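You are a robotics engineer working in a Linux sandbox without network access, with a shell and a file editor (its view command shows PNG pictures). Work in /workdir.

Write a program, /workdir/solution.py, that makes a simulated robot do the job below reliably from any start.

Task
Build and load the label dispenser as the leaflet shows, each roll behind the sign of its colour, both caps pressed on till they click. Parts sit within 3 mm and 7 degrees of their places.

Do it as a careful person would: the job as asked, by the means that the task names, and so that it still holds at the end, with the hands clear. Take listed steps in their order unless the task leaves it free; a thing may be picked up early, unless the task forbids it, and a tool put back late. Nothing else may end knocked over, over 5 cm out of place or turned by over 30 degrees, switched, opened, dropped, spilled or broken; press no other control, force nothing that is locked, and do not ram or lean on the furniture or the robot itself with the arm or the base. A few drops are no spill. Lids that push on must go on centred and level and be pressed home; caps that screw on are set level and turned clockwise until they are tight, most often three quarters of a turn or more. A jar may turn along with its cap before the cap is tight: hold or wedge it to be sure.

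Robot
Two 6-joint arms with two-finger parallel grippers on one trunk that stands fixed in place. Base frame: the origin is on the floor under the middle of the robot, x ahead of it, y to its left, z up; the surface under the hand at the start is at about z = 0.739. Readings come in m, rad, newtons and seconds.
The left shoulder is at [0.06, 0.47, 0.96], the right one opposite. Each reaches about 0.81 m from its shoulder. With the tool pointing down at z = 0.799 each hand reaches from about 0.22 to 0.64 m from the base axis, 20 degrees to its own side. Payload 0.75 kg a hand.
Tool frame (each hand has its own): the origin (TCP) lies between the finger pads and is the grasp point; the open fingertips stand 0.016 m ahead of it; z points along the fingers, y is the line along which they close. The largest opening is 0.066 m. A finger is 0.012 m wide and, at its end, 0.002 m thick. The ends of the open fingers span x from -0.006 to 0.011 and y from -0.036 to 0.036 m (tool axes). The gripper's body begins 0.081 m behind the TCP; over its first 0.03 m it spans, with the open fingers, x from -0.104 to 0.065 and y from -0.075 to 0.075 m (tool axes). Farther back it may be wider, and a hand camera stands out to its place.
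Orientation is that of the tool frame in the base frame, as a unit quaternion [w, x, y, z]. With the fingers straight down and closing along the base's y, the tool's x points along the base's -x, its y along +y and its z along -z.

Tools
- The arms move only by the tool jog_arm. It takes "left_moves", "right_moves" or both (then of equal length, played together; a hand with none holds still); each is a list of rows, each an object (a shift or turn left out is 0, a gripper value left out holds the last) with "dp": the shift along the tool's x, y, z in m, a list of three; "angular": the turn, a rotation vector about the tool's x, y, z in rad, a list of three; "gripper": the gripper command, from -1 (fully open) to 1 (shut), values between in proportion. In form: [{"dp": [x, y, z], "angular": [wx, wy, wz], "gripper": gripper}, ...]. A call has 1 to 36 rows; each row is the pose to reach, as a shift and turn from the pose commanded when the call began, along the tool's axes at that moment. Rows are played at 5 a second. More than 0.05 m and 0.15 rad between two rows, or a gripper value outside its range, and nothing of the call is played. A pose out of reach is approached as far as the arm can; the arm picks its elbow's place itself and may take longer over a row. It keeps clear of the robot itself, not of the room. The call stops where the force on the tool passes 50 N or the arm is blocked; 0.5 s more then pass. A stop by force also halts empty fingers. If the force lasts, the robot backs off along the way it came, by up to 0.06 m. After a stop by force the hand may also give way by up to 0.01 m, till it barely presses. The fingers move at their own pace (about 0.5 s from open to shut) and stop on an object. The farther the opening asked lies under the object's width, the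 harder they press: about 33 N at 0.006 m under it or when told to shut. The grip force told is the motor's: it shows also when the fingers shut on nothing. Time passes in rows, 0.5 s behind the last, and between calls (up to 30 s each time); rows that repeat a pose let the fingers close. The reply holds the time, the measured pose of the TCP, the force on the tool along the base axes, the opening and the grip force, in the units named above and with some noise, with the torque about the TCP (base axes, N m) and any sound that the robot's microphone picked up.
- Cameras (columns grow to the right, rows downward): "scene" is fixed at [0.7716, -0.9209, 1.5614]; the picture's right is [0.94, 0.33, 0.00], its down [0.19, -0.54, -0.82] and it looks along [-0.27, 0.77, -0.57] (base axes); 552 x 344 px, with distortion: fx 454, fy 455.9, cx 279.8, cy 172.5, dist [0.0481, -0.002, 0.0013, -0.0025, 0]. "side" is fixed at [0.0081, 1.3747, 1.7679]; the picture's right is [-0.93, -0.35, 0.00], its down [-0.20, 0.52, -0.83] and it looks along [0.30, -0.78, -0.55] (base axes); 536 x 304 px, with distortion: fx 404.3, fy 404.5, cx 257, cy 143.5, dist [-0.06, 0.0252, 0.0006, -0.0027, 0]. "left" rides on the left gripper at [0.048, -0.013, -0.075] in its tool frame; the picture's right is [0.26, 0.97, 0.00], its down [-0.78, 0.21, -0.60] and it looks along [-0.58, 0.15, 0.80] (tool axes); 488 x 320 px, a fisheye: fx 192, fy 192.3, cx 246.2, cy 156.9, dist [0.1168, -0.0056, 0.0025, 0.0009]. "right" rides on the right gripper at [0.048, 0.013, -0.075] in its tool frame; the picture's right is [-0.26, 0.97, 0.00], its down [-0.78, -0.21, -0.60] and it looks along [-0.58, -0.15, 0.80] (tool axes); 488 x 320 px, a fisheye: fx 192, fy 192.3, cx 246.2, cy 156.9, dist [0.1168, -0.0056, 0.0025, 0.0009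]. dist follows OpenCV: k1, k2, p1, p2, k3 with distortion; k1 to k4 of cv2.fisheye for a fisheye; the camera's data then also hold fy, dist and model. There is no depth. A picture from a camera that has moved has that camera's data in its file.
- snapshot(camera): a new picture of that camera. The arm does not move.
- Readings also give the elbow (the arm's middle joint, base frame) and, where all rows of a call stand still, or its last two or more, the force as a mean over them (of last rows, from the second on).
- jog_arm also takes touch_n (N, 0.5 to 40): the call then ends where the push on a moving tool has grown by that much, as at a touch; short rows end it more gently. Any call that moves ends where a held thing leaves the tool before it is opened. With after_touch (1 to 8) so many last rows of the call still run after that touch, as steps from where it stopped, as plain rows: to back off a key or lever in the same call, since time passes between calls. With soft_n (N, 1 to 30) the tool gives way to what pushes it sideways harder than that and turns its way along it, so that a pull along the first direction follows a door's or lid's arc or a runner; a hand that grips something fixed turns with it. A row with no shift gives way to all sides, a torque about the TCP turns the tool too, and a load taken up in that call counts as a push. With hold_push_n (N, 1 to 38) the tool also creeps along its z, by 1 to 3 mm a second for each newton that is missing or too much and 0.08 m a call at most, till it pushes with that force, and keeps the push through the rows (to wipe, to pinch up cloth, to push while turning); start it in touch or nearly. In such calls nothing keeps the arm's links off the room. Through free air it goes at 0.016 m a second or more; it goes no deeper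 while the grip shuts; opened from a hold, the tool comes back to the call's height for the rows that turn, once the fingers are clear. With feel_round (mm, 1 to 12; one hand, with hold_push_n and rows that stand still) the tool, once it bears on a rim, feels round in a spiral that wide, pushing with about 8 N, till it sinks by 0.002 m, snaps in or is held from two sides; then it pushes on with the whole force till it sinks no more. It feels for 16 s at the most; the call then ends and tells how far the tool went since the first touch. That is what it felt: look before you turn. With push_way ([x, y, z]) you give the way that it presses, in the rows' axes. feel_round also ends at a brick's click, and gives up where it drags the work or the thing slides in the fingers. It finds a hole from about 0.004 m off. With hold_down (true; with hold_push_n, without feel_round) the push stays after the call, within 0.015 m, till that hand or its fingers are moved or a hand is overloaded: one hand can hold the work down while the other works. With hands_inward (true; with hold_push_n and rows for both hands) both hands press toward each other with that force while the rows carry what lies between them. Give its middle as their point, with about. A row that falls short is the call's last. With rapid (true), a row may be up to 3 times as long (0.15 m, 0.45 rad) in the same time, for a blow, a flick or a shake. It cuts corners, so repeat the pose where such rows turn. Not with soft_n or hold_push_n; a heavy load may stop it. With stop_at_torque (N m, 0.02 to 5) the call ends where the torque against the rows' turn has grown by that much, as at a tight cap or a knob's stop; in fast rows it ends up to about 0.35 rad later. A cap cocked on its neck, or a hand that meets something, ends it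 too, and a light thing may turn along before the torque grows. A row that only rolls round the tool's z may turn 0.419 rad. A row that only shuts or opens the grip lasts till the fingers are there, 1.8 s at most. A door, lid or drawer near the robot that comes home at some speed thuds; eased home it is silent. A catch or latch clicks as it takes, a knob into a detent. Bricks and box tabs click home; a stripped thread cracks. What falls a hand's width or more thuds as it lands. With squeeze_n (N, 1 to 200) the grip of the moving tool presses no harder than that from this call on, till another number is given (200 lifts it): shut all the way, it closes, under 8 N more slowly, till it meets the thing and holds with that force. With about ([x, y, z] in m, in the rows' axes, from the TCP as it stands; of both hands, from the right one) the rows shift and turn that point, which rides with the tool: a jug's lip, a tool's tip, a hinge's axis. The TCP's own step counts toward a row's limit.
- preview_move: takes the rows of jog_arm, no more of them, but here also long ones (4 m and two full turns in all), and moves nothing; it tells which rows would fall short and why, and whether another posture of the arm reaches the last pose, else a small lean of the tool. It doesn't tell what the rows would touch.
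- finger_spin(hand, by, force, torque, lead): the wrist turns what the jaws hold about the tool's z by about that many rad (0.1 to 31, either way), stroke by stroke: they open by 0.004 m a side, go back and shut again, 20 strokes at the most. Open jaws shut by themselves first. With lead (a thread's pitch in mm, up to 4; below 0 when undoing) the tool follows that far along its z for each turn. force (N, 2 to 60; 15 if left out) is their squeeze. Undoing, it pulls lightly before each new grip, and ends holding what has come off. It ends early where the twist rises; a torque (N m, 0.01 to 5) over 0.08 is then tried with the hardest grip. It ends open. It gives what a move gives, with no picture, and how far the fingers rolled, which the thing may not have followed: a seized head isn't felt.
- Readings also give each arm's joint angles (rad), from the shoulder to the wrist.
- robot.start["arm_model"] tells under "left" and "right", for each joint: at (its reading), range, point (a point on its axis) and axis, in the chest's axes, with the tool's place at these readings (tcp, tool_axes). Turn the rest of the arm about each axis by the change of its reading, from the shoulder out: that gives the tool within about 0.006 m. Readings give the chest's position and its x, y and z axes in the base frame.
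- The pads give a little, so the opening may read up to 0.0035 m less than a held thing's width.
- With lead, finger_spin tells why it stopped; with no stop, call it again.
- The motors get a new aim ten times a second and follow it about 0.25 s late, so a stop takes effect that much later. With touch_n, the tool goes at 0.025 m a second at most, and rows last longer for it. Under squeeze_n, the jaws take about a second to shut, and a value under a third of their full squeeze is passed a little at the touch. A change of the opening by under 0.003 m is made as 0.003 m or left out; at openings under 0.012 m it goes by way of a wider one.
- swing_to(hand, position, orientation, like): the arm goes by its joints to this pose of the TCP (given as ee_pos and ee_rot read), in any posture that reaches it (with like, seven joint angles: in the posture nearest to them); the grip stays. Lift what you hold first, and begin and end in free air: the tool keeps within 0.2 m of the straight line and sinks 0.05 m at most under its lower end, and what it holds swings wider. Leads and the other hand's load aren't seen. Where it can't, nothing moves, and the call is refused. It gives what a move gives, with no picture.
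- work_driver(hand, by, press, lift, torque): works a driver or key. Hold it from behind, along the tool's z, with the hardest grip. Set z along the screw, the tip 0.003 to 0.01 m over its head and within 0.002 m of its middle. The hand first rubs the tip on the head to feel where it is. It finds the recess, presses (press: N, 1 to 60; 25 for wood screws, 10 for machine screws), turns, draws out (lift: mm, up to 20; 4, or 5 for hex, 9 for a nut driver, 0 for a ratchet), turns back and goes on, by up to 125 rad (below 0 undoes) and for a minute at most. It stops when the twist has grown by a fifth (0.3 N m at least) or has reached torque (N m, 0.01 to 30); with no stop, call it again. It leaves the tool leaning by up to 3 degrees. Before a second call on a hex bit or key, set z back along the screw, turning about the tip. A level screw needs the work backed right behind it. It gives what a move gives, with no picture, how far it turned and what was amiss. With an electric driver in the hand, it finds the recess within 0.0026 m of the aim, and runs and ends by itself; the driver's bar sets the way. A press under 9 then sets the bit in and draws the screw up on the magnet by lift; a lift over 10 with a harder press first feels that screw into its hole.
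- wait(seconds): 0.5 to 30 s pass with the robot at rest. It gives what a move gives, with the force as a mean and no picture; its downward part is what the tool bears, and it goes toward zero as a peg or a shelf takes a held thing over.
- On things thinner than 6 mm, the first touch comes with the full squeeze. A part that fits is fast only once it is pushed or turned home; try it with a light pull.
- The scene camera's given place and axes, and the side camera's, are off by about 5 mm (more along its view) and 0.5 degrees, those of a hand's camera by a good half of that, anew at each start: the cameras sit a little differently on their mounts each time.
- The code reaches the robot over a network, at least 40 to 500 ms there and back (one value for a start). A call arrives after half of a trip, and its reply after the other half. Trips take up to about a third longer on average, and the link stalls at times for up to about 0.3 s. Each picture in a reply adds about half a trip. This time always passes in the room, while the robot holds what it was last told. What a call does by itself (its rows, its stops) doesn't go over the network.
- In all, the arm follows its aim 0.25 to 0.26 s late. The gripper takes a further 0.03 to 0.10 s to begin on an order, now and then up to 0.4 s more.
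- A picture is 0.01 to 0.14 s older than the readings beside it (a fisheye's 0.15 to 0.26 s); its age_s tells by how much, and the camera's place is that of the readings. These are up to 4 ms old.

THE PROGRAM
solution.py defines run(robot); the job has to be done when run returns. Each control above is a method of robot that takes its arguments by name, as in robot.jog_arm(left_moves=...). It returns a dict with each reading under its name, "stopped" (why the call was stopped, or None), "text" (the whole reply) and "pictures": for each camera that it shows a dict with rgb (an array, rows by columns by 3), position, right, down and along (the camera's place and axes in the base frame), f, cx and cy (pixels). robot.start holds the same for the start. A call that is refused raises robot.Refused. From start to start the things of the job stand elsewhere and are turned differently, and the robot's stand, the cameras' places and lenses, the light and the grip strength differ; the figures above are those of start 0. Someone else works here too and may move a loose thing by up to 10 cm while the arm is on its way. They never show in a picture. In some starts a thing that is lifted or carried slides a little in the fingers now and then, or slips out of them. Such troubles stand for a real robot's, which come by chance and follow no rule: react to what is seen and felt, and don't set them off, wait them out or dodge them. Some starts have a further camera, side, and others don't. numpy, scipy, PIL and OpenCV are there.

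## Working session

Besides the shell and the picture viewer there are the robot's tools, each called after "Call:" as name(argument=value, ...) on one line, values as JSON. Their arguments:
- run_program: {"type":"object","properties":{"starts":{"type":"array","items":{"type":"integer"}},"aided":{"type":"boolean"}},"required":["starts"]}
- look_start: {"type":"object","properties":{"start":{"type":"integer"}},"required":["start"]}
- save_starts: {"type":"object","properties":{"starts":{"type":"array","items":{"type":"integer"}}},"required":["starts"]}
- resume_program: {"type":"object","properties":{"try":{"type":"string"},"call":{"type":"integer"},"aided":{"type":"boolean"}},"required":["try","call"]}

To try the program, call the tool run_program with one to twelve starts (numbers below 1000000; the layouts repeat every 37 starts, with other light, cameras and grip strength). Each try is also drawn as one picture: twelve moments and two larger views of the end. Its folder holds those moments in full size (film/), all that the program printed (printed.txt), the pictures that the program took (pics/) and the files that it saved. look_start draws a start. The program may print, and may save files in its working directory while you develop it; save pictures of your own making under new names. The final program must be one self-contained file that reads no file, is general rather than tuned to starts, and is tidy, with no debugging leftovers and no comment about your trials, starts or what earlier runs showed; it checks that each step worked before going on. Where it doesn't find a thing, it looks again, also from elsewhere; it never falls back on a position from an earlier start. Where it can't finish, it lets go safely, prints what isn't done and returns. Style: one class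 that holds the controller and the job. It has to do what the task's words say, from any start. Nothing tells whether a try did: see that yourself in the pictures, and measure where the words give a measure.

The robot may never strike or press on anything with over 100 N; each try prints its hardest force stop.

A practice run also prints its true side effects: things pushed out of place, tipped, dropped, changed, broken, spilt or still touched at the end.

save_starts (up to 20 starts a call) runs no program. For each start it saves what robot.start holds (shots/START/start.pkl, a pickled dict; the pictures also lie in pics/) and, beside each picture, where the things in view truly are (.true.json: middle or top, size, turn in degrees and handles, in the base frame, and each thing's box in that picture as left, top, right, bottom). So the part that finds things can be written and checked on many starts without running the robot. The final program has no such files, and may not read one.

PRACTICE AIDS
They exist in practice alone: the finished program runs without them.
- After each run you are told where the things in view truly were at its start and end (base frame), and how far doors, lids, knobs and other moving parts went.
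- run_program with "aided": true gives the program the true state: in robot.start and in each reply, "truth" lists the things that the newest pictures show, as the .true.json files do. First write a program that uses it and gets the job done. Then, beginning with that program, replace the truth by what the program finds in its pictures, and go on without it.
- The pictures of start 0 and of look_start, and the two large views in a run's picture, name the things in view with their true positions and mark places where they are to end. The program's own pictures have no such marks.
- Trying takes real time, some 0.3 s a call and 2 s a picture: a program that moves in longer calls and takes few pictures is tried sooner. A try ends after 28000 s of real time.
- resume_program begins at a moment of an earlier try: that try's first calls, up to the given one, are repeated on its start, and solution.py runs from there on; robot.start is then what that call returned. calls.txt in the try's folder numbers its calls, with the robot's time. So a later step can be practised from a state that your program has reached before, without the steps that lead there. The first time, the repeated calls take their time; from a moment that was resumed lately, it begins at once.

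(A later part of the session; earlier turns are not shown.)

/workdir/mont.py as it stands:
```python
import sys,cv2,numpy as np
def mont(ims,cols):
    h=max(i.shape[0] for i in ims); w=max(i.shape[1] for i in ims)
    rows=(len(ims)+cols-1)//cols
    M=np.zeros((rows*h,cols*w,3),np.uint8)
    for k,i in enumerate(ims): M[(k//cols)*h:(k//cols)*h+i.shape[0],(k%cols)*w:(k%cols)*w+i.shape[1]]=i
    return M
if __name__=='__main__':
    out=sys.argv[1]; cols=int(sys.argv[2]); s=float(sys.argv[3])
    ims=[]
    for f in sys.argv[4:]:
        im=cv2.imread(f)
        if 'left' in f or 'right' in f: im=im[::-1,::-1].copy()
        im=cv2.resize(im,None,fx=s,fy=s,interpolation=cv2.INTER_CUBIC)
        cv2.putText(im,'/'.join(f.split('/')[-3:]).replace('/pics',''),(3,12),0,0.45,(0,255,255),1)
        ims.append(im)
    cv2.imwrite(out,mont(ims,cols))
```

View /workdir/v/a.png

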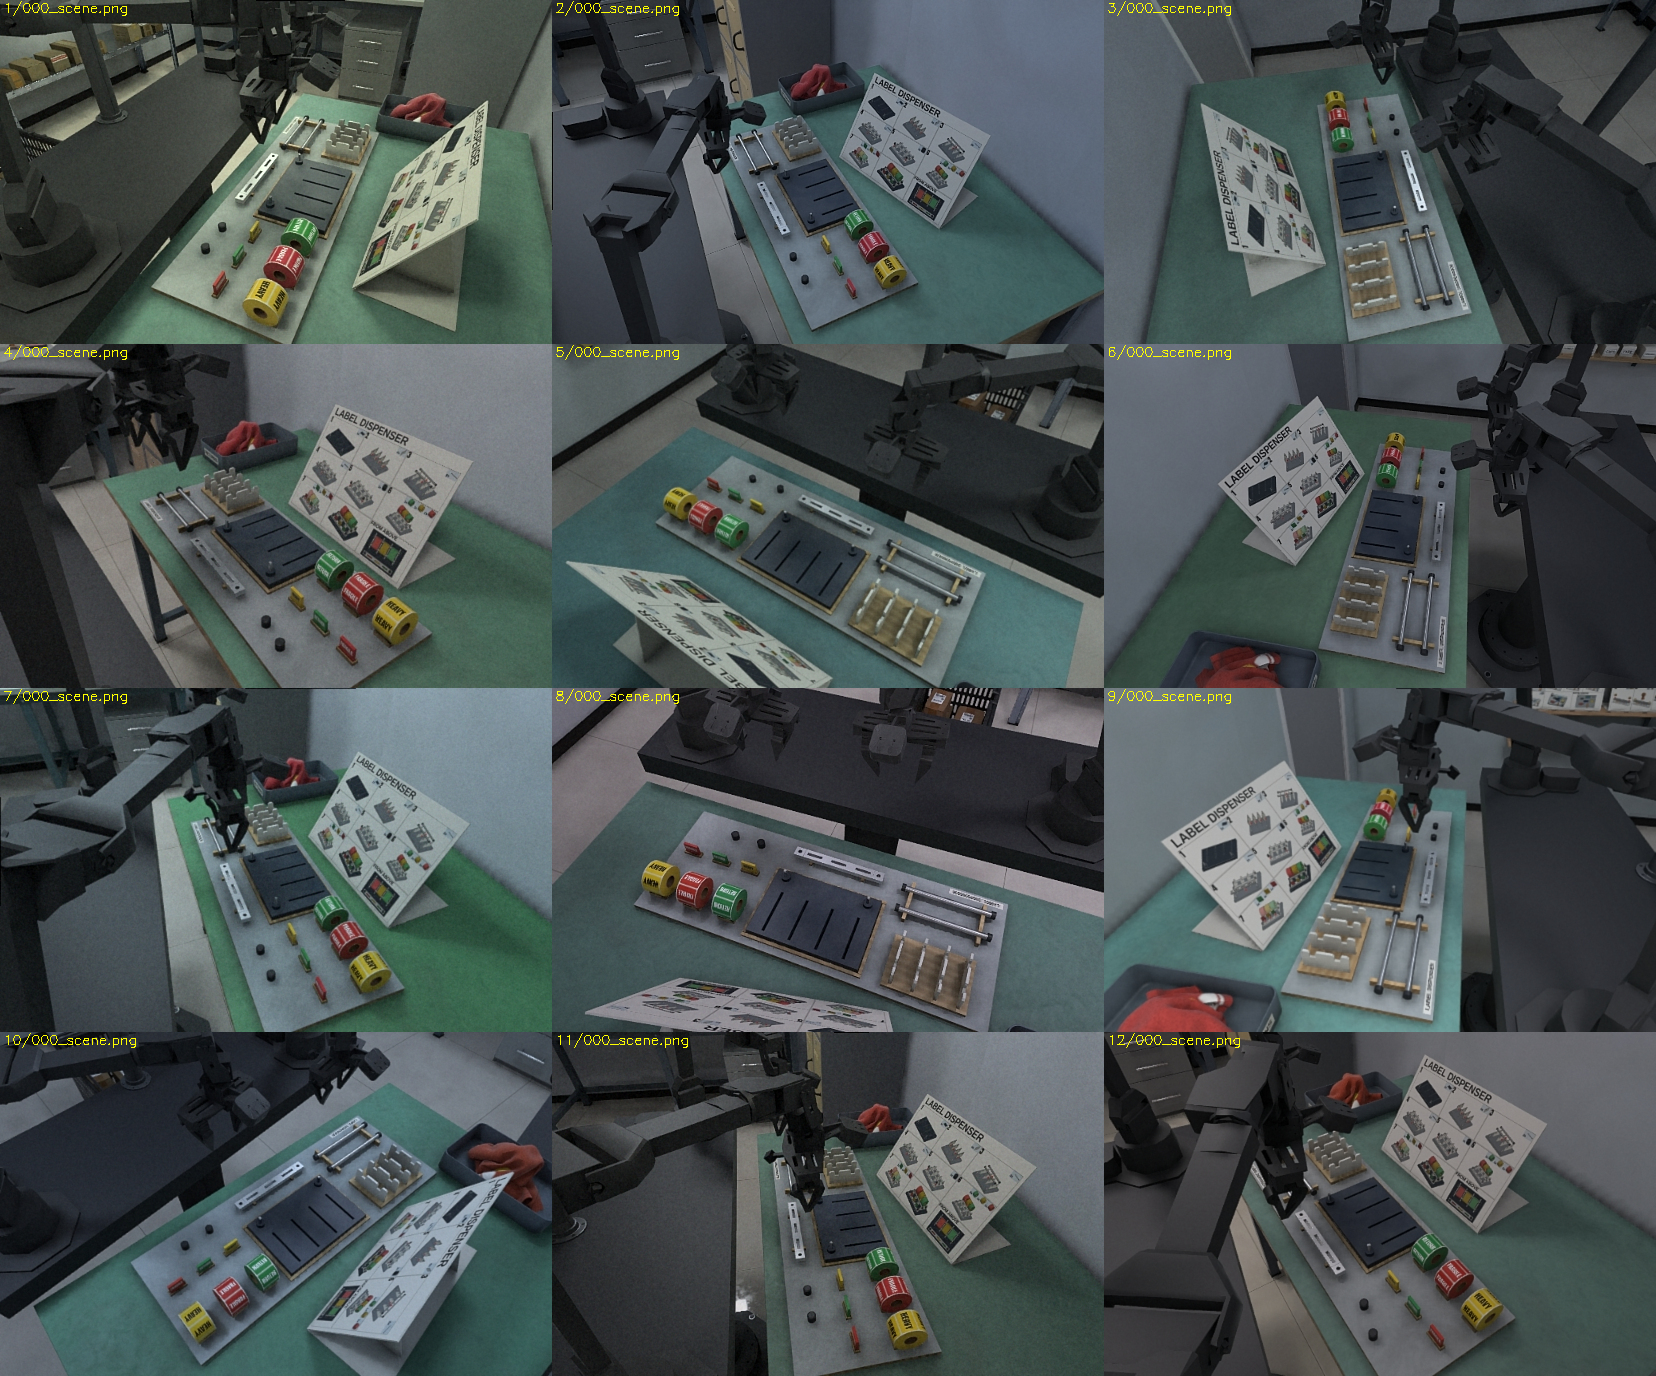

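View /workdir/v/b.png

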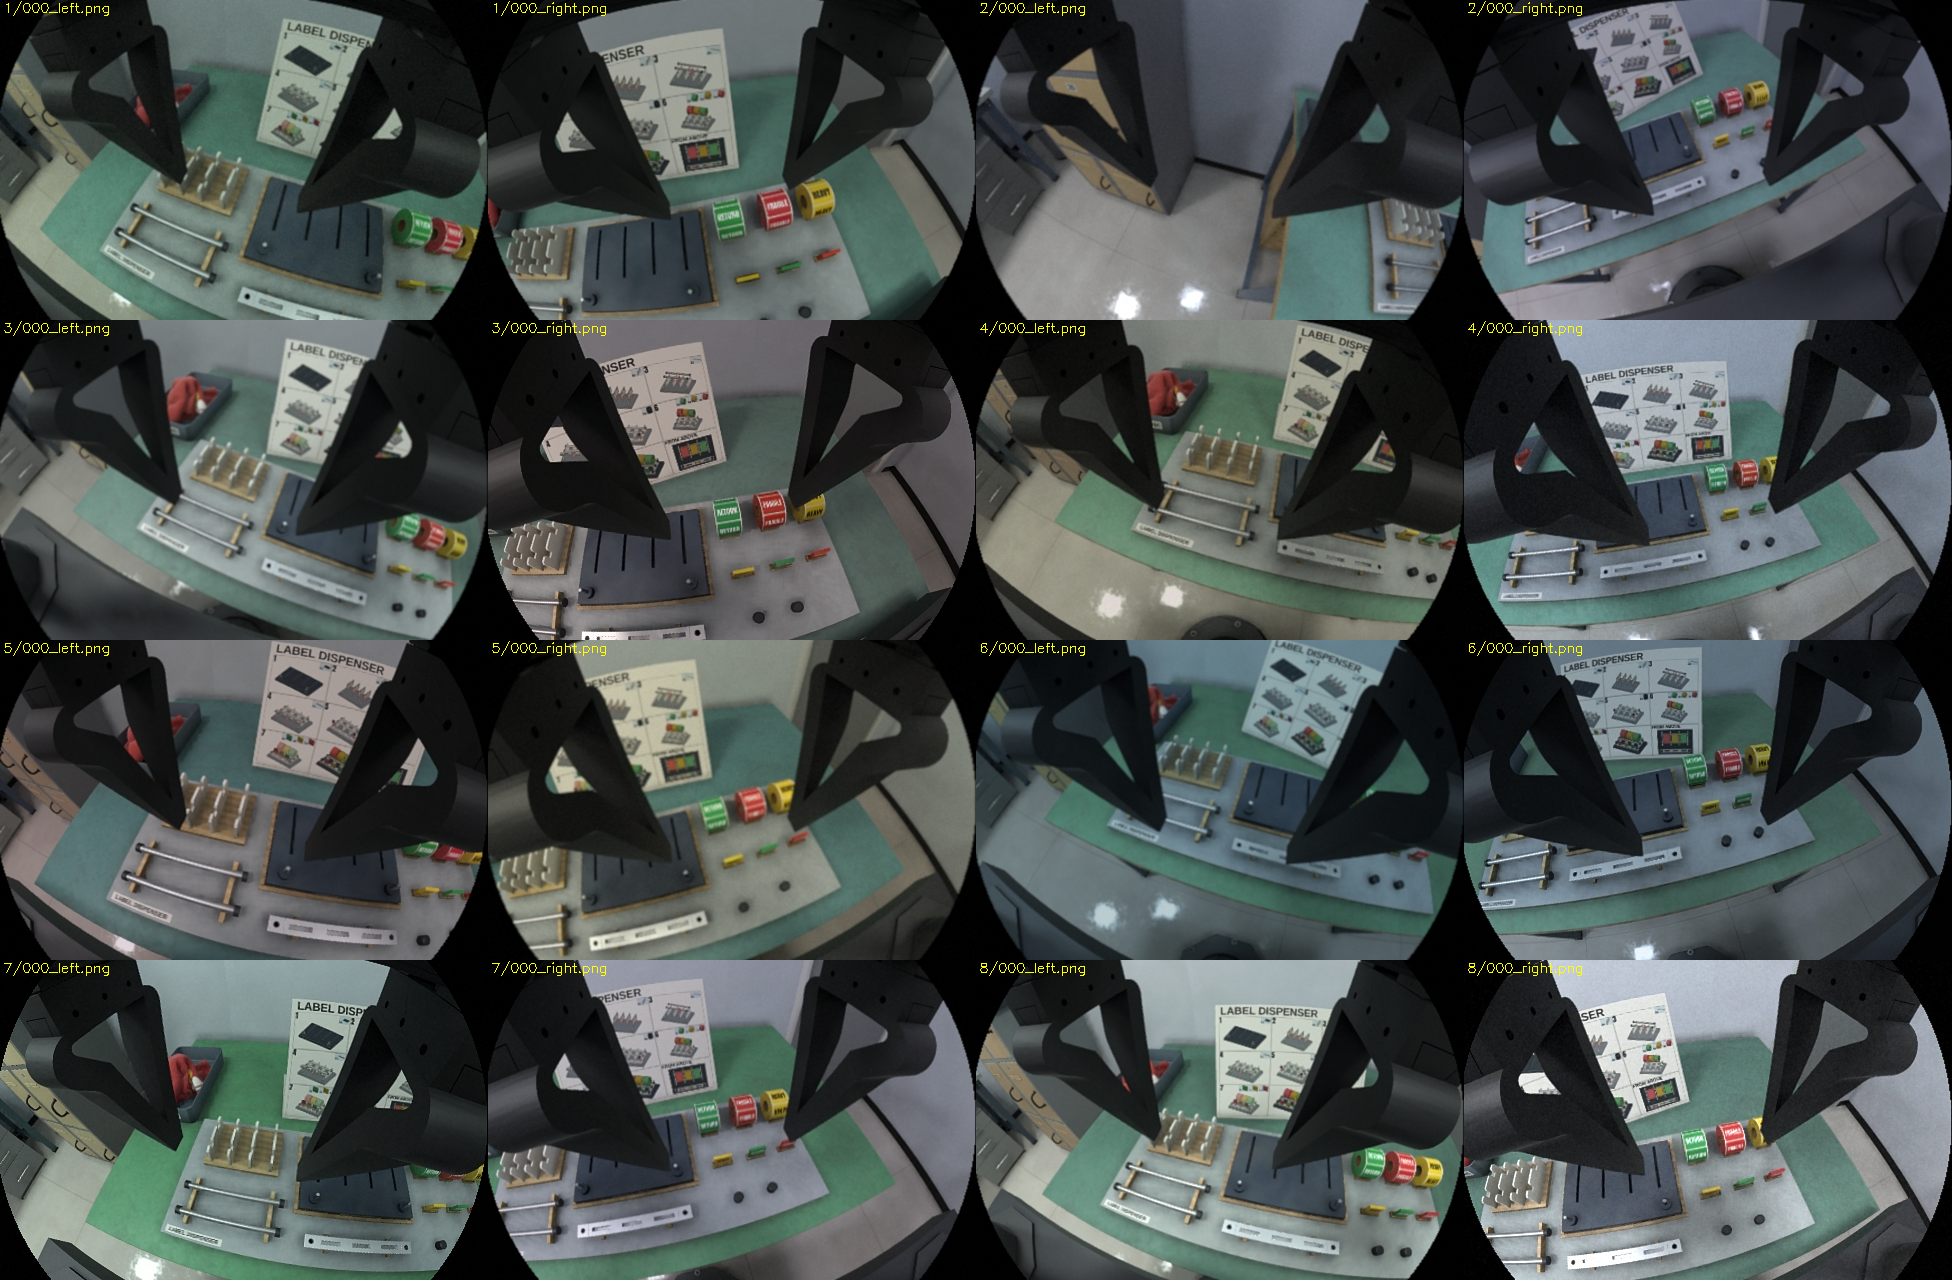

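Call:
save_starts(starts=[20,21,22,23,24,25,26,27,28,29,30,31,32,33,34,35,36])

```text
shots/20: start.pkl, pics/000_scene.true.json, pics/000_right.true.json, pics/000_left.true.json, pics/000_side.true.json
shots/21: start.pkl, pics/000_scene.true.json, pics/000_right.true.json, pics/000_left.true.json, pics/000_side.true.json
shots/22: start.pkl, pics/000_scene.true.json, pics/000_right.true.json, pics/000_left.true.json, pics/000_side.true.json
shots/23: start.pkl, pics/000_scene.true.json, pics/000_right.true.json, pics/000_left.true.json, pics/000_side.true.json
shots/24: start.pkl, pics/000_scene.true.json, pics/000_right.true.json, pics/000_left.true.json, pics/000_side.true.json
shots/25: start.pkl, pics/000_scene.true.json, pics/000_right.true.json, pics/000_left.true.json, pics/000_side.true.json
shots/26: start.pkl, pics/000_scene.true.json, pics/000_right.true.json, pics/000_left.true.json, pics/000_side.true.json
shots/27: start.pkl, pics/000_scene.true.json, pics/000_right.true.json, pics/000_left.true.json, pics/000_side.true.json
shots/28: start.pkl, pics/000_scene.true.json, pics/000_right.true.json, pics/000_left.true.json, pics/000_side.true.json
shots/29: start.pkl, pics/000_scene.true.json, pics/000_right.true.json, pics/000_left.true.json, pics/000_side.true.json
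shots/30: start.pkl, pics/000_scene.true.json, pics/000_right.true.json, pics/000_left.true.json, pics/000_side.true.json
shots/31: start.pkl, pics/000_scene.true.json, pics/000_right.true.json, pics/000_left.true.json, pics/000_side.true.json
shots/32: start.pkl, pics/000_scene.true.json, pics/000_right.true.json, pics/000_left.true.json, pics/000_side.true.json
shots/33: start.pkl, pics/000_scene.true.json, pics/000_right.true.json, pics/000_left.true.json, pics/000_side.true.json
shots/34: start.pkl, pics/000_scene.true.json, pics/000_right.true.json, pics/000_left.true.json, pics/000_side.true.json
shots/35: start.pkl, pics/000_scene.true.json, pics/000_right.true.json, pics/000_left.true.json, pics/000_side.true.json
shots/36: start.pkl, pics/000_scene.true.json, pics/000_right.true.json, pics/000_left.true.json, pics/000_side.true.json
```

```bash
cd /workdir; cat > tr.py <<'E'
import json,numpy as np,glob,pickle
def things(s):
    T={}
    for f in glob.glob(f'shots/{s}/pics/*.true.json'):
        for t in json.load(open(f))['things']: T[(t['name'],tuple(t['centre']))]=t
    return list(T.values())
if __name__=='__main__':
  for s in range(37):
    T=things(s)
    st=pickle.load(open(f'shots/{s}/start.pkl','rb'))
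    bb=[t for t in T if 'board' in t['name']]
    if not bb: print(s,set(t['name'] for t in T)); continue
    b=bb[0]
    a=np.radians(b['yaw']+90); R=np.array([[np.cos(a),-np.sin(a)],[np.sin(a),np.cos(a)]])
    print(s,b['centre'],b['yaw'],b['foot_top_z'],len(st['pictures']),np.round(st['left_ee_pos'],2),np.round(st['right_ee_pos'],2),np.round(st['left_ee_rot'],1),np.round(st['right_ee_rot'],1))
    o='     '
    for n in ['divider plate','roller','guide bar','push cap','sticker roll','lane sign']:
        L=[t for t in T if t['name']==n]
        P=np.array([R.T@(np.array(t['centre'][:2])-b['centre'][:2]) for t in L])*1000
        if n=='push cap': o+=f' cap{np.round(P).astype(int).tolist()}'
        else: o+=f" {n[:7]}{len(L)}{np.round(P.mean(0)).astype(int).tolist()}/{L[0]['yaw']-b['yaw']:.0f}"
    print(o, [t['tilt'] for t in T if t['tilt']] or '')
E
python3 tr.py
```

```text
0 [0.457, 0.062, 0.753] -87.0 [0.739, 0.767] 4 [0.37 0.2  1.  ] [ 0.34 -0.1   1.  ] [-0.  0.  1.  0.] [-0. -0.  1. -0.]
      divider4[74, 260]/0 roller2[-71, 260]/0 guide b1[-105, 0]/0 cap[[-101, -200], [-100, -270]] sticker3[85, -265]/0 lane si3[-20, -265]/0 
1 [0.383, -0.049, 0.749] -95.0 [0.735, 0.763] 4 [0.34 0.08 1.02] [ 0.39 -0.23  1.04] [-0.  0.  1.  0.] [-0. -0.  1. -0.]
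      divider4[75, 260]/0 roller2[-70, 259]/0 guide b1[-105, 0]/0 cap[[-100, -200], [-100, -271]] sticker3[85, -265]/0 lane si3[-20, -265]/0 
2 [0.495, -0.012, 0.747] -86.0 [0.733, 0.761] 4 [0.33 0.72 1.06] [ 0.27 -0.11  1.07] [-0. -0.  1. -0.] [-0. -0.  1. -0.]
      divider4[77, 259]/0 roller2[-68, 260]/0 guide b1[-105, 0]/0 cap[[-116, -182], [-116, -262]] sticker3[82, -266]/0 lane si3[-23, -265]/0 
3 {'roller', 'guide bar', 'sticker roll', 'dispenser base', 'push cap', 'divider plate', 'lane sign'}
4 [0.502, -0.104, 0.747] -93.0 [0.733, 0.761] 4 [0.34 0.1  1.01] [ 0.3  -0.18  1.08] [-0.  0.  1.  0.] [-0. -0.  1. -0.]
      divider4[77, 259]/0 roller2[-69, 260]/0 guide b1[-105, 0]/0 cap[[-102, -200], [-111, -259]] sticker3[83, -266]/0 lane si3[-22, -266]/0 
5 [0.398, -0.011, 0.76] -89.0 [0.746, 0.774] 4 [0.32 0.15 1.02] [ 0.32 -0.16  1.07] [-0.  0.  1.  0.] [-0. -0.  1. -0.]
      divider4[74, 260]/0 roller2[-70, 260]/0 guide b1[-105, 0]/0 cap[[-109, -180], [-100, -270]] sticker3[85, -265]/0 lane si3[-20, -265]/0 
6 [0.531, 0.015, 0.764] -90.0 [0.75, 0.778] 4 [0.33 0.12 1.05] [ 0.33 -0.12  1.04] [-0.  0.  1.  0.] [-0. -0.  1. -0.]
      divider4[77, 260]/0 roller2[-68, 260]/0 guide b1[-105, 0]/0 cap[[-101, -200], [-101, -270]] sticker3[84, -266]/0 lane si3[-21, -265]/0 
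7 {'roller', 'guide bar', 'sticker roll', 'dispenser base', 'push cap', 'divider plate', 'lane sign'}
8 [0.396, -0.02, 0.747] -92.0 [0.733, 0.761] 4 [0.28 0.08 1.07] [ 0.31 -0.16  1.08] [-0.  0.  1.  0.] [-0. -0.  1. -0.]
      divider4[74, 260]/0 roller2[-71, 260]/0 guide b1[-105, 0]/0 cap[[-100, -200], [-100, -270]] sticker3[85, -264]/0 lane si3[-20, -265]/0 
9 {'roller', 'guide bar', 'sticker roll', 'dispenser base', 'push cap', 'divider plate', 'lane sign'}
10 [0.435, 0.012, 0.761] -97.0 [0.747, 0.775] 4 [0.37 0.19 1.  ] [ 0.34 -0.11  1.05] [-0.  0.  1.  0.] [-0. -0.  1. -0.]
      divider4[73, 260]/0 roller2[-72, 259]/0 guide b1[-105, -1]/0 cap[[-98, -201], [-98, -271]] sticker3[87, -265]/0 lane si3[-18, -266]/0 
11 [0.44, -0.038, 0.749] -91.0 [0.735, 0.763] 4 [0.33 0.13 0.99] [ 0.35 -0.22  1.03] [-0.  0.  1.  0.] [-0.  0.  1. -0.]
      divider4[75, 261]/0 roller2[-71, 260]/0 guide b1[-105, 0]/0 cap[[-99, -200], [-99, -270]] sticker3[86, -265]/0 lane si3[-19, -264]/0 
12 [0.46, 0.101, 0.749] -83.0 [0.735, 0.763] 4 [0.35 0.28 1.01] [ 0.28 -0.07  1.08] [-0.  0.  1.  0.] [-0. -0.  1. -0.]
      divider4[75, 259]/0 roller2[-69, 260]/0 guide b1[-106, 0]/0 cap[[-101, -200], [-120, -267]] sticker3[84, -266]/0 lane si3[-21, -265]/0 
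13 {'roller', 'guide bar', 'sticker roll', 'dispenser base', 'push cap', 'divider plate', 'lane sign'}
14 [0.417, -0.06, 0.753] -95.0 [0.739, 0.767] 4 [0.34 0.07 0.99] [ 0.37 -0.19  1.01] [-0.  0.  1.  0.] [-0. -0.  1. -0.]
      divider4[75, 260]/0 roller2[-71, 260]/0 guide b1[-104, 0]/0 cap[[-83, -204], [-78, -254]] sticker3[86, -264]/0 lane si3[-19, -265]/0 
15 {'roller', 'guide bar', 'sticker roll', 'dispenser base', 'push cap', 'divider plate', 'lane sign'}
16 {'roller', 'guide bar', 'sticker roll', 'dispenser base', 'push cap', 'divider plate', 'lane sign'}
17 [0.418, -0.039, 0.758] -86.0 [0.744, 0.772] 4 [0.33 0.12 0.99] [ 0.3  -0.18  1.07] [-0.  0.  1.  0.] [-0. -0.  1. -0.]
      divider4[74, 260]/0 roller2[-71, 260]/0 guide b1[-105, -1]/0 cap[[-83, -181], [-99, -270]] sticker3[86, -265]/0 lane si3[-19, -265]/0 
18 {'roller', 'guide bar', 'sticker roll', 'dispenser base', 'push cap', 'divider plate', 'lane sign'}
19 [0.529, -0.059, 0.751] -94.0 [0.737, 0.765] 4 [0.34 0.69 0.96] [ 0.32 -0.14  1.04] [-0. -0.  1. -0.] [-0. -0.  1. -0.]
      divider4[77, 260]/0 roller2[-68, 261]/0 guide b1[-104, 1]/0 cap[[-101, -200], [-102, -269]] sticker3[84, -265]/0 lane si3[-21, -265]/0 
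20 {'roller', 'guide bar', 'sticker roll', 'dispenser base', 'push cap', 'divider plate', 'lane sign'}
21 [0.408, 0.026, 0.763] -92.0 [0.749, 0.777] 4 [0.38 0.17 0.98] [ 0.39 -0.15  0.98] [-0.  0.  1.  0.] [-0. -0.  1. -0.]
      divider4[73, 261]/0 roller2[-72, 260]/0 guide b1[-105, -1]/0 cap[[-99, -201], [-99, -271]] sticker3[87, -264]/0 lane si3[-19, -265]/0 
22 {'roller', 'guide bar', 'sticker roll', 'dispenser base', 'push cap', 'divider plate', 'lane sign'}
23 {'roller', 'guide bar', 'sticker roll', 'dispenser base', 'push cap', 'divider plate', 'lane sign'}
24 {'roller', 'guide bar', 'sticker roll', 'dispenser base', 'push cap', 'divider plate', 'lane sign'}
25 [0.404, -0.001, 0.75] -88.0 [0.736, 0.764] 4 [0.32 0.15 1.02] [ 0.27 -0.09  1.05] [-0.  0.  1.  0.] [-0. -0.  1. -0.]
      divider4[76, 260]/0 roller2[-69, 261]/0 guide b1[-105, 1]/0 cap[[-100, -200], [-100, -270]] sticker3[85, -265]/0 lane si3[-20, -264]/0 
26 [0.446, -0.153, 0.747] -97.0 [0.733, 0.761] 4 [0.35 0.02 0.96] [ 0.4  -0.3   1.02] [-0.  0.  1.  0.] [-0. -0.  1. -0.]
      divider4[75, 260]/0 roller2[-70, 260]/0 guide b1[-105, 0]/0 cap[[-92, -188], [-99, -270]] sticker3[86, -265]/0 lane si3[-19, -265]/0 
27 [0.538, 0.003, 0.749] -87.0 [0.735, 0.763] 4 [0.32 0.72 1.02] [ 0.33 -0.11  0.98] [-0. -0.  1. -0.] [-0. -0.  1. -0.]
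      divider4[77, 259]/0 roller2[-68, 260]/0 guide b1[-105, 1]/0 cap[[-101, -200], [-101, -270]] sticker3[84, -266]/0 lane si3[-21, -265]/0 
28 [0.385, -0.14, 0.759] -96.0 [0.745, 0.773] 4 [0.35 0.04 0.97] [ 0.38 -0.31  1.03] [-0.  0.  1.  0.] [-0. -0.  1. -0.]
      divider4[75, 260]/0 roller2[-70, 260]/0 guide b1[-106, 0]/0 cap[[-101, -200], [-100, -270]] sticker3[84, -265]/0 lane si3[-20, -265]/0 
29 {'roller', 'guide bar', 'sticker roll', 'push cap', 'divider plate', 'lane sign'}
30 [0.447, 0.046, 0.749] -93.0 [0.735, 0.763] 4 [0.36 0.2  1.  ] [ 0.33 -0.13  1.01] [-0.  0.  1.  0.] [-0. -0.  1. -0.]
      divider4[73, 261]/0 roller2[-72, 260]/0 guide b1[-105, -1]/0 cap[[-100, -200], [-99, -271]] sticker3[86, -265]/0 lane si3[-19, -265]/0 
31 [0.432, -0.005, 0.757] -91.0 [0.743, 0.771] 4 [0.32 0.16 1.02] [ 0.27 -0.09  1.06] [-0.  0.  1.  0.] [-0. -0.  1. -0.]
      divider4[75, 260]/0 roller2[-70, 260]/0 guide b1[-105, 0]/0 cap[[-101, -200], [-100, -270]] sticker3[85, -265]/0 lane si3[-20, -265]/0 
32 [0.551, -0.03, 0.745] -92.0 [0.731, 0.759] 4 [0.33 0.71 1.07] [ 0.33 -0.12  1.01] [-0. -0.  1. -0.] [-0. -0.  1. -0.]
      divider4[74, 260]/0 roller2[-71, 260]/0 guide b1[-105, -1]/0 cap[[-98, -201], [-98, -271]] sticker3[87, -264]/0 lane si3[-18, -265]/0 
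33 {'roller', 'guide bar', 'sticker roll', 'dispenser base', 'push cap', 'divider plate', 'lane sign'}
34 {'roller', 'guide bar', 'sticker roll', 'dispenser base', 'push cap', 'divider plate', 'lane sign'}
35 {'roller', 'guide bar', 'sticker roll', 'dispenser base', 'push cap', 'divider plate', 'lane sign'}
36 {'roller', 'guide bar', 'sticker roll', 'dispenser base', 'push cap', 'divider plate', 'lane sign'}
```

```bash
cd /workdir; python3 - <<'E'
from tr import *
for s in [3,7,9,13,15,16,18,20,22,23,24,29,33,34,35,36]:
    T=things(s)
    g=[t for t in T if t['name']=='guide bar'][0]
    bb=[t for t in T if 'base' in t['name']]
    a=np.radians(g['yaw']+90); R=np.array([[np.cos(a),-np.sin(a)],[np.sin(a),np.cos(a)]])
    c=np.array(g['centre'][:2])+R@[0.105,0]
    st=pickle.load(open(f'shots/{s}/start.pkl','rb'))
    print(s,c.round(3),g['yaw'],g['foot_top_z'],len(st['pictures']),np.round(st['left_ee_pos'],2),np.round(st['right_ee_pos'],2))
    if bb: print('    ',R.T@(np.array(bb[0]['centre'][:2])-c), bb[0])
    o='     '
    for n in ['divider plate','roller','guide bar','push cap','sticker roll','lane sign']:
        L=[t for t in T if t['name']==n]
        P=np.array([R.T@(np.array(t['centre'][:2])-c) for t in L])*1000
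        if n=='push cap': o+=f' cap{np.round(P).astype(int).tolist()}'
        else: o+=f" {n[:7]}{len(L)}{np.round(P.mean(0)).astype(int).tolist()}/{L[0]['yaw']-g['yaw']:.0f}"
    print(o, [t['tilt'] for t in T if t['tilt']] or '')
E
```

```text
3 [ 0.395 -0.062] -94.0 [0.764, 0.776] 4 [0.27 0.1  1.07] [ 0.35 -0.23  1.05]
     [ 0.03941654 -0.00092827] {'name': 'dispenser base', 'centre': [0.434, -0.066, 0.78], 'size': [0.25, 0.17, 0.049], 'yaw': -94.0, 'tilt': 0, 'foot_top_z': [0.756, 0.805], 'box': [107, 56, 224, 168]}
      divider4[75, 259]/0 roller2[-70, 260]/0 guide b1[-105, 0]/0 cap[[-101, -200], [-101, -270]] sticker3[84, -265]/0 lane si3[-21, -266]/0 
7 [0.46  0.031] -87.0 [0.764, 0.776] 4 [0.35 0.23 1.08] [ 0.33 -0.13  1.06]
     [ 0.04016763 -0.00059831] {'name': 'dispenser base', 'centre': [0.5, 0.033, 0.781], 'size': [0.25, 0.17, 0.049], 'yaw': -87.0, 'tilt': 0, 'foot_top_z': [0.756, 0.805], 'box': [66, 43, 192, 146]}
      divider4[76, 259]/0 roller2[-69, 260]/0 guide b1[-105, 0]/0 cap[[-100, -200], [-100, -270]] sticker3[84, -265]/0 lane si3[-21, -265]/0 
9 [0.433 0.026] -91.0 [0.766, 0.778] 4 [0.36 0.21 1.06] [ 0.39 -0.14  0.97]
     [0.04001282 0.0005309 ] {'name': 'dispenser base', 'centre': [0.473, 0.026, 0.782], 'size': [0.25, 0.17, 0.049], 'yaw': -91.0, 'tilt': 0, 'foot_top_z': [0.758, 0.807], 'box': [87, 34, 220, 144]}
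      divider4[74, 261]/0 roller2[-71, 260]/0 guide b1[-105, 0]/0 cap[[-100, -200], [-99, -270]] sticker3[86, -271]/0 lane si3[-19, -265]/0 [1]
13 [ 0.44  -0.068] -90.0 [0.768, 0.78] 4 [0.33 0.12 1.02] [ 0.36 -0.21  1.02]
     [0.04 0.  ] {'name': 'dispenser base', 'centre': [0.48, -0.068, 0.784], 'size': [0.25, 0.17, 0.049], 'yaw': -90.0, 'tilt': 0, 'foot_top_z': [0.76, 0.809], 'box': [75, 60, 206, 167]}
      divider4[74, 260]/0 roller2[-71, 260]/0 guide b1[-105, 0]/0 cap[[-118, -192], [-98, -270]] sticker3[87, -264]/0 lane si3[-18, -265]/0 
15 [ 0.432 -0.025] -87.0 [0.751, 0.763] 4 [0.28 0.08 1.06] [ 0.32 -0.15  1.05]
     [ 0.04016763 -0.00059831] {'name': 'dispenser base', 'centre': [0.472, -0.023, 0.767], 'size': [0.25, 0.17, 0.049], 'yaw': -87.0, 'tilt': 0, 'foot_top_z': [0.743, 0.792], 'box': [127, 84, 244, 166]}
      divider4[76, 259]/0 roller2[-69, 260]/0 guide b1[-105, 0]/0 cap[[-100, -200], [-101, -270]] sticker3[84, -265]/0 lane si3[-21, -265]/0 
16 [ 0.411 -0.052] -83.0 [0.768, 0.78] 4 [0.38 0.16 0.97] [ 0.38 -0.18  1.  ]
     [ 0.03999842 -0.0006759 ] {'name': 'dispenser base', 'centre': [0.451, -0.048, 0.784], 'size': [0.25, 0.17, 0.049], 'yaw': -83.0, 'tilt': 0, 'foot_top_z': [0.76, 0.809], 'box': [7, -11, 183, 125]}
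      divider4[77, 259]/0 roller2[-68, 259]/0 guide b1[-105, 0]/0 cap[[-101, -200], [-102, -270]] sticker3[83, -263]/169 lane si3[-21, -266]/0 [4]
18 [ 0.511 -0.082] -94.0 [0.752, 0.764] 4 [0.36 0.68 1.05] [ 0.34 -0.25  1.07]
     [0.04034435 0.00013905] {'name': 'dispenser base', 'centre': [0.551, -0.085, 0.769], 'size': [0.25, 0.17, 0.049], 'yaw': -94.0, 'tilt': 0, 'foot_top_z': [0.744, 0.793], 'box': [-3, 62, 36, 129]}
      divider4[75, 260]/0 roller2[-70, 260]/0 guide b1[-105, 0]/0 cap[[-100, -200], [-100, -270]] sticker3[85, -265]/0 lane si3[-20, -265]/0 
20 [ 0.448 -0.014] -85.0 [0.769, 0.781] 4 [0.32 0.15 1.06] [ 0.32 -0.15  1.05]
     [ 0.03949791 -0.00059609] {'name': 'dispenser base', 'centre': [0.487, -0.011, 0.785], 'size': [0.25, 0.17, 0.049], 'yaw': -85.0, 'tilt': 0, 'foot_top_z': [0.761, 0.81], 'box': [85, 69, 212, 163]}
      divider4[77, 259]/0 roller2[-68, 260]/0 guide b1[-105, 0]/0 cap[[-101, -200], [-103, -270]] sticker3[83, -266]/0 lane si3[-22, -266]/0 
22 [0.421 0.082] -83.0 [0.751, 0.763] 4 [0.44 0.3  1.02] [ 0.35 -0.05  1.01]
     [0.04012029 0.00031665] {'name': 'dispenser base', 'centre': [0.461, 0.087, 0.767], 'size': [0.25, 0.17, 0.049], 'yaw': -83.0, 'tilt': 0, 'foot_top_z': [0.743, 0.792], 'box': [50, -17, 206, 116]}
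      divider4[76, 260]/0 roller2[-69, 260]/0 guide b1[-105, 0]/0 cap[[-100, -200], [-100, -270]] sticker3[85, -265]/0 lane si3[-21, -265]/0 
23 [0.396 0.087] -88.0 [0.767, 0.779] 4 [0.35 0.23 1.06] [ 0.35 -0.07  0.99]
     [0.04015597 0.00193531] {'name': 'dispenser base', 'centre': [0.436, 0.09, 0.783], 'size': [0.25, 0.17, 0.049], 'yaw': -88.0, 'tilt': 0, 'foot_top_z': [0.759, 0.808], 'box': [92, 23, 234, 142]}
      divider4[73, 262]/0 roller2[-72, 261]/0 guide b1[-105, 0]/0 cap[[-99, -199], [-97, -269]] sticker3[87, -263]/0 lane si3[-18, -264]/0 
24 [0.432 0.104] -85.0 [0.756, 0.768] 4 [0.37 0.28 1.07] [ 0.35 -0.02  0.96]
     [ 0.0404941  -0.00068325] {'name': 'dispenser base', 'centre': [0.472, 0.107, 0.772], 'size': [0.25, 0.17, 0.049], 'yaw': -85.0, 'tilt': 0, 'foot_top_z': [0.748, 0.797], 'box': [88, 36, 217, 138]}
      divider4[78, 259]/0 roller2[-67, 260]/0 guide b1[-105, 0]/0 cap[[-101, -200], [-101, -269]] sticker3[83, -266]/0 lane si3[-22, -265]/0 
29 [0.534 0.029] -86.0 [0.77, 0.782] 4 [0.31 0.74 1.03] [ 0.34 -0.7   1.01]
      divider4[73, 261]/0 roller2[-72, 260]/0 guide b1[-105, 0]/0 cap[[-98, -200], [-98, -270]] sticker3[88, -264]/0 lane si3[-17, -265]/0 
33 [0.475 0.001] -96.0 [0.759, 0.771] 4 [0.32 0.16 1.03] [ 0.33 -0.13  1.02]
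     [0.03967455 0.00112879] {'name': 'dispenser base', 'centre': [0.515, -0.002, 0.775], 'size': [0.25, 0.17, 0.049], 'yaw': -96.0, 'tilt': 0, 'foot_top_z': [0.751, 0.8], 'box': [86, 71, 210, 186]}
      divider4[74, 261]/0 roller2[-71, 260]/0 guide b1[-105, 0]/0 cap[[-99, -199], [-99, -270]] sticker3[86, -264]/0 lane si3[-19, -264]/0 
34 [ 0.45  -0.074] -90.0 [0.766, 0.778] 4 [0.33 0.12 1.01] [ 0.38 -0.22  1.05]
     [0.04  0.001] {'name': 'dispenser base', 'centre': [0.49, -0.073, 0.783], 'size': [0.25, 0.17, 0.049], 'yaw': -90.0, 'tilt': 0, 'foot_top_z': [0.758, 0.807], 'box': [56, 62, 194, 176]}
      divider4[73, 262]/0 roller2[-72, 260]/0 guide b1[-105, 0]/0 cap[[-99, -200], [-98, -270]] sticker3[87, -264]/0 lane si3[-18, -264]/0 
35 [ 0.45  -0.011] -85.0 [0.764, 0.776] 4 [0.32 0.14 1.06] [ 0.32 -0.15  1.02]
     [0.04066841 0.00130914] {'name': 'dispenser base', 'centre': [0.49, -0.006, 0.781], 'size': [0.25, 0.17, 0.049], 'yaw': -85.0, 'tilt': 0, 'foot_top_z': [0.756, 0.805], 'box': [77, 66, 207, 156]}
      divider4[74, 261]/0 roller2[-71, 260]/0 guide b1[-105, 0]/0 cap[[-98, -199], [-98, -270]] sticker3[87, -264]/0 lane si3[-18, -264]/0 
36 [ 0.47  -0.073] -94.0 [0.77, 0.782] 4 [0.28 0.05 1.07] [ 0.34 -0.24  1.  ]
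     [0.03927703 0.00106686] {'name': 'dispenser base', 'centre': [0.509, -0.075, 0.786], 'size': [0.25, 0.17, 0.049], 'yaw': -94.0, 'tilt': 0, 'foot_top_z': [0.762, 0.811], 'box': [117, 101, 226, 195]}
      divider4[72, 262]/0 roller2[-73, 260]/0 guide b1[-105, 0]/0 cap[[-99, -200], [-91, -260]] sticker3[87, -263]/0 lane si3[-18, -265]/0 
```

Call:
look_start(start=3)

```text
t: 0.0
left_ee_pos: [0.2695, 0.1048, 1.0679]
left_ee_rot: [-0.003, 0.002, 1.0, 0.007]
left_wrist_force: [-0.4, 0.9, 0.6]
left_ft_torque: [-0.02, 0.0, -0.04]
left_gripper_width: 0.0661
left_gripper_force: 0.0
left_joint angles: [1.051, 0.225, 0.0, 1.25, 0.0, 1.681, 1.047]
left_elbow: [0.1221, 0.3612, 1.2391]
right_ee_pos: [0.351, -0.2258, 1.0542]
right_ee_rot: [-0.006, -0.002, 1.0, -0.005]
right_wrist_force: [0.4, 0.4, -0.4]
right_ft_torque: [-0.01, 0.01, 0.03]
right_gripper_width: 0.0661
right_gripper_force: 0.0
right_joint angles: [0.698, 0.08, 0.0, 1.492, 0.0, 1.585, 0.695]
right_elbow: [0.1238, -0.4171, 1.2542]
chest position: [-0.0, 0.0001, 0.9599]
chest axes: [[1.0, -0.0003, 0.0], [0.0003, 1.0, 0.0], [0.0, 0.0, 1.0]]
pictures: runs/003_start3/pics/000_scene.png, runs/003_start3/pics/000_right.png, runs/003_start3/pics/000_left.png, runs/003_start3/pics/000_side.png
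```

```bash
cd /workdir; python3 mont.py v/a.png 2 1.6 runs/003_start3/pics/*.png; python3 mont.py v/b.png 3 1 shots/{9,16,29}/pics/000_{scene,right,side}.png
```

```text
(no output)
```

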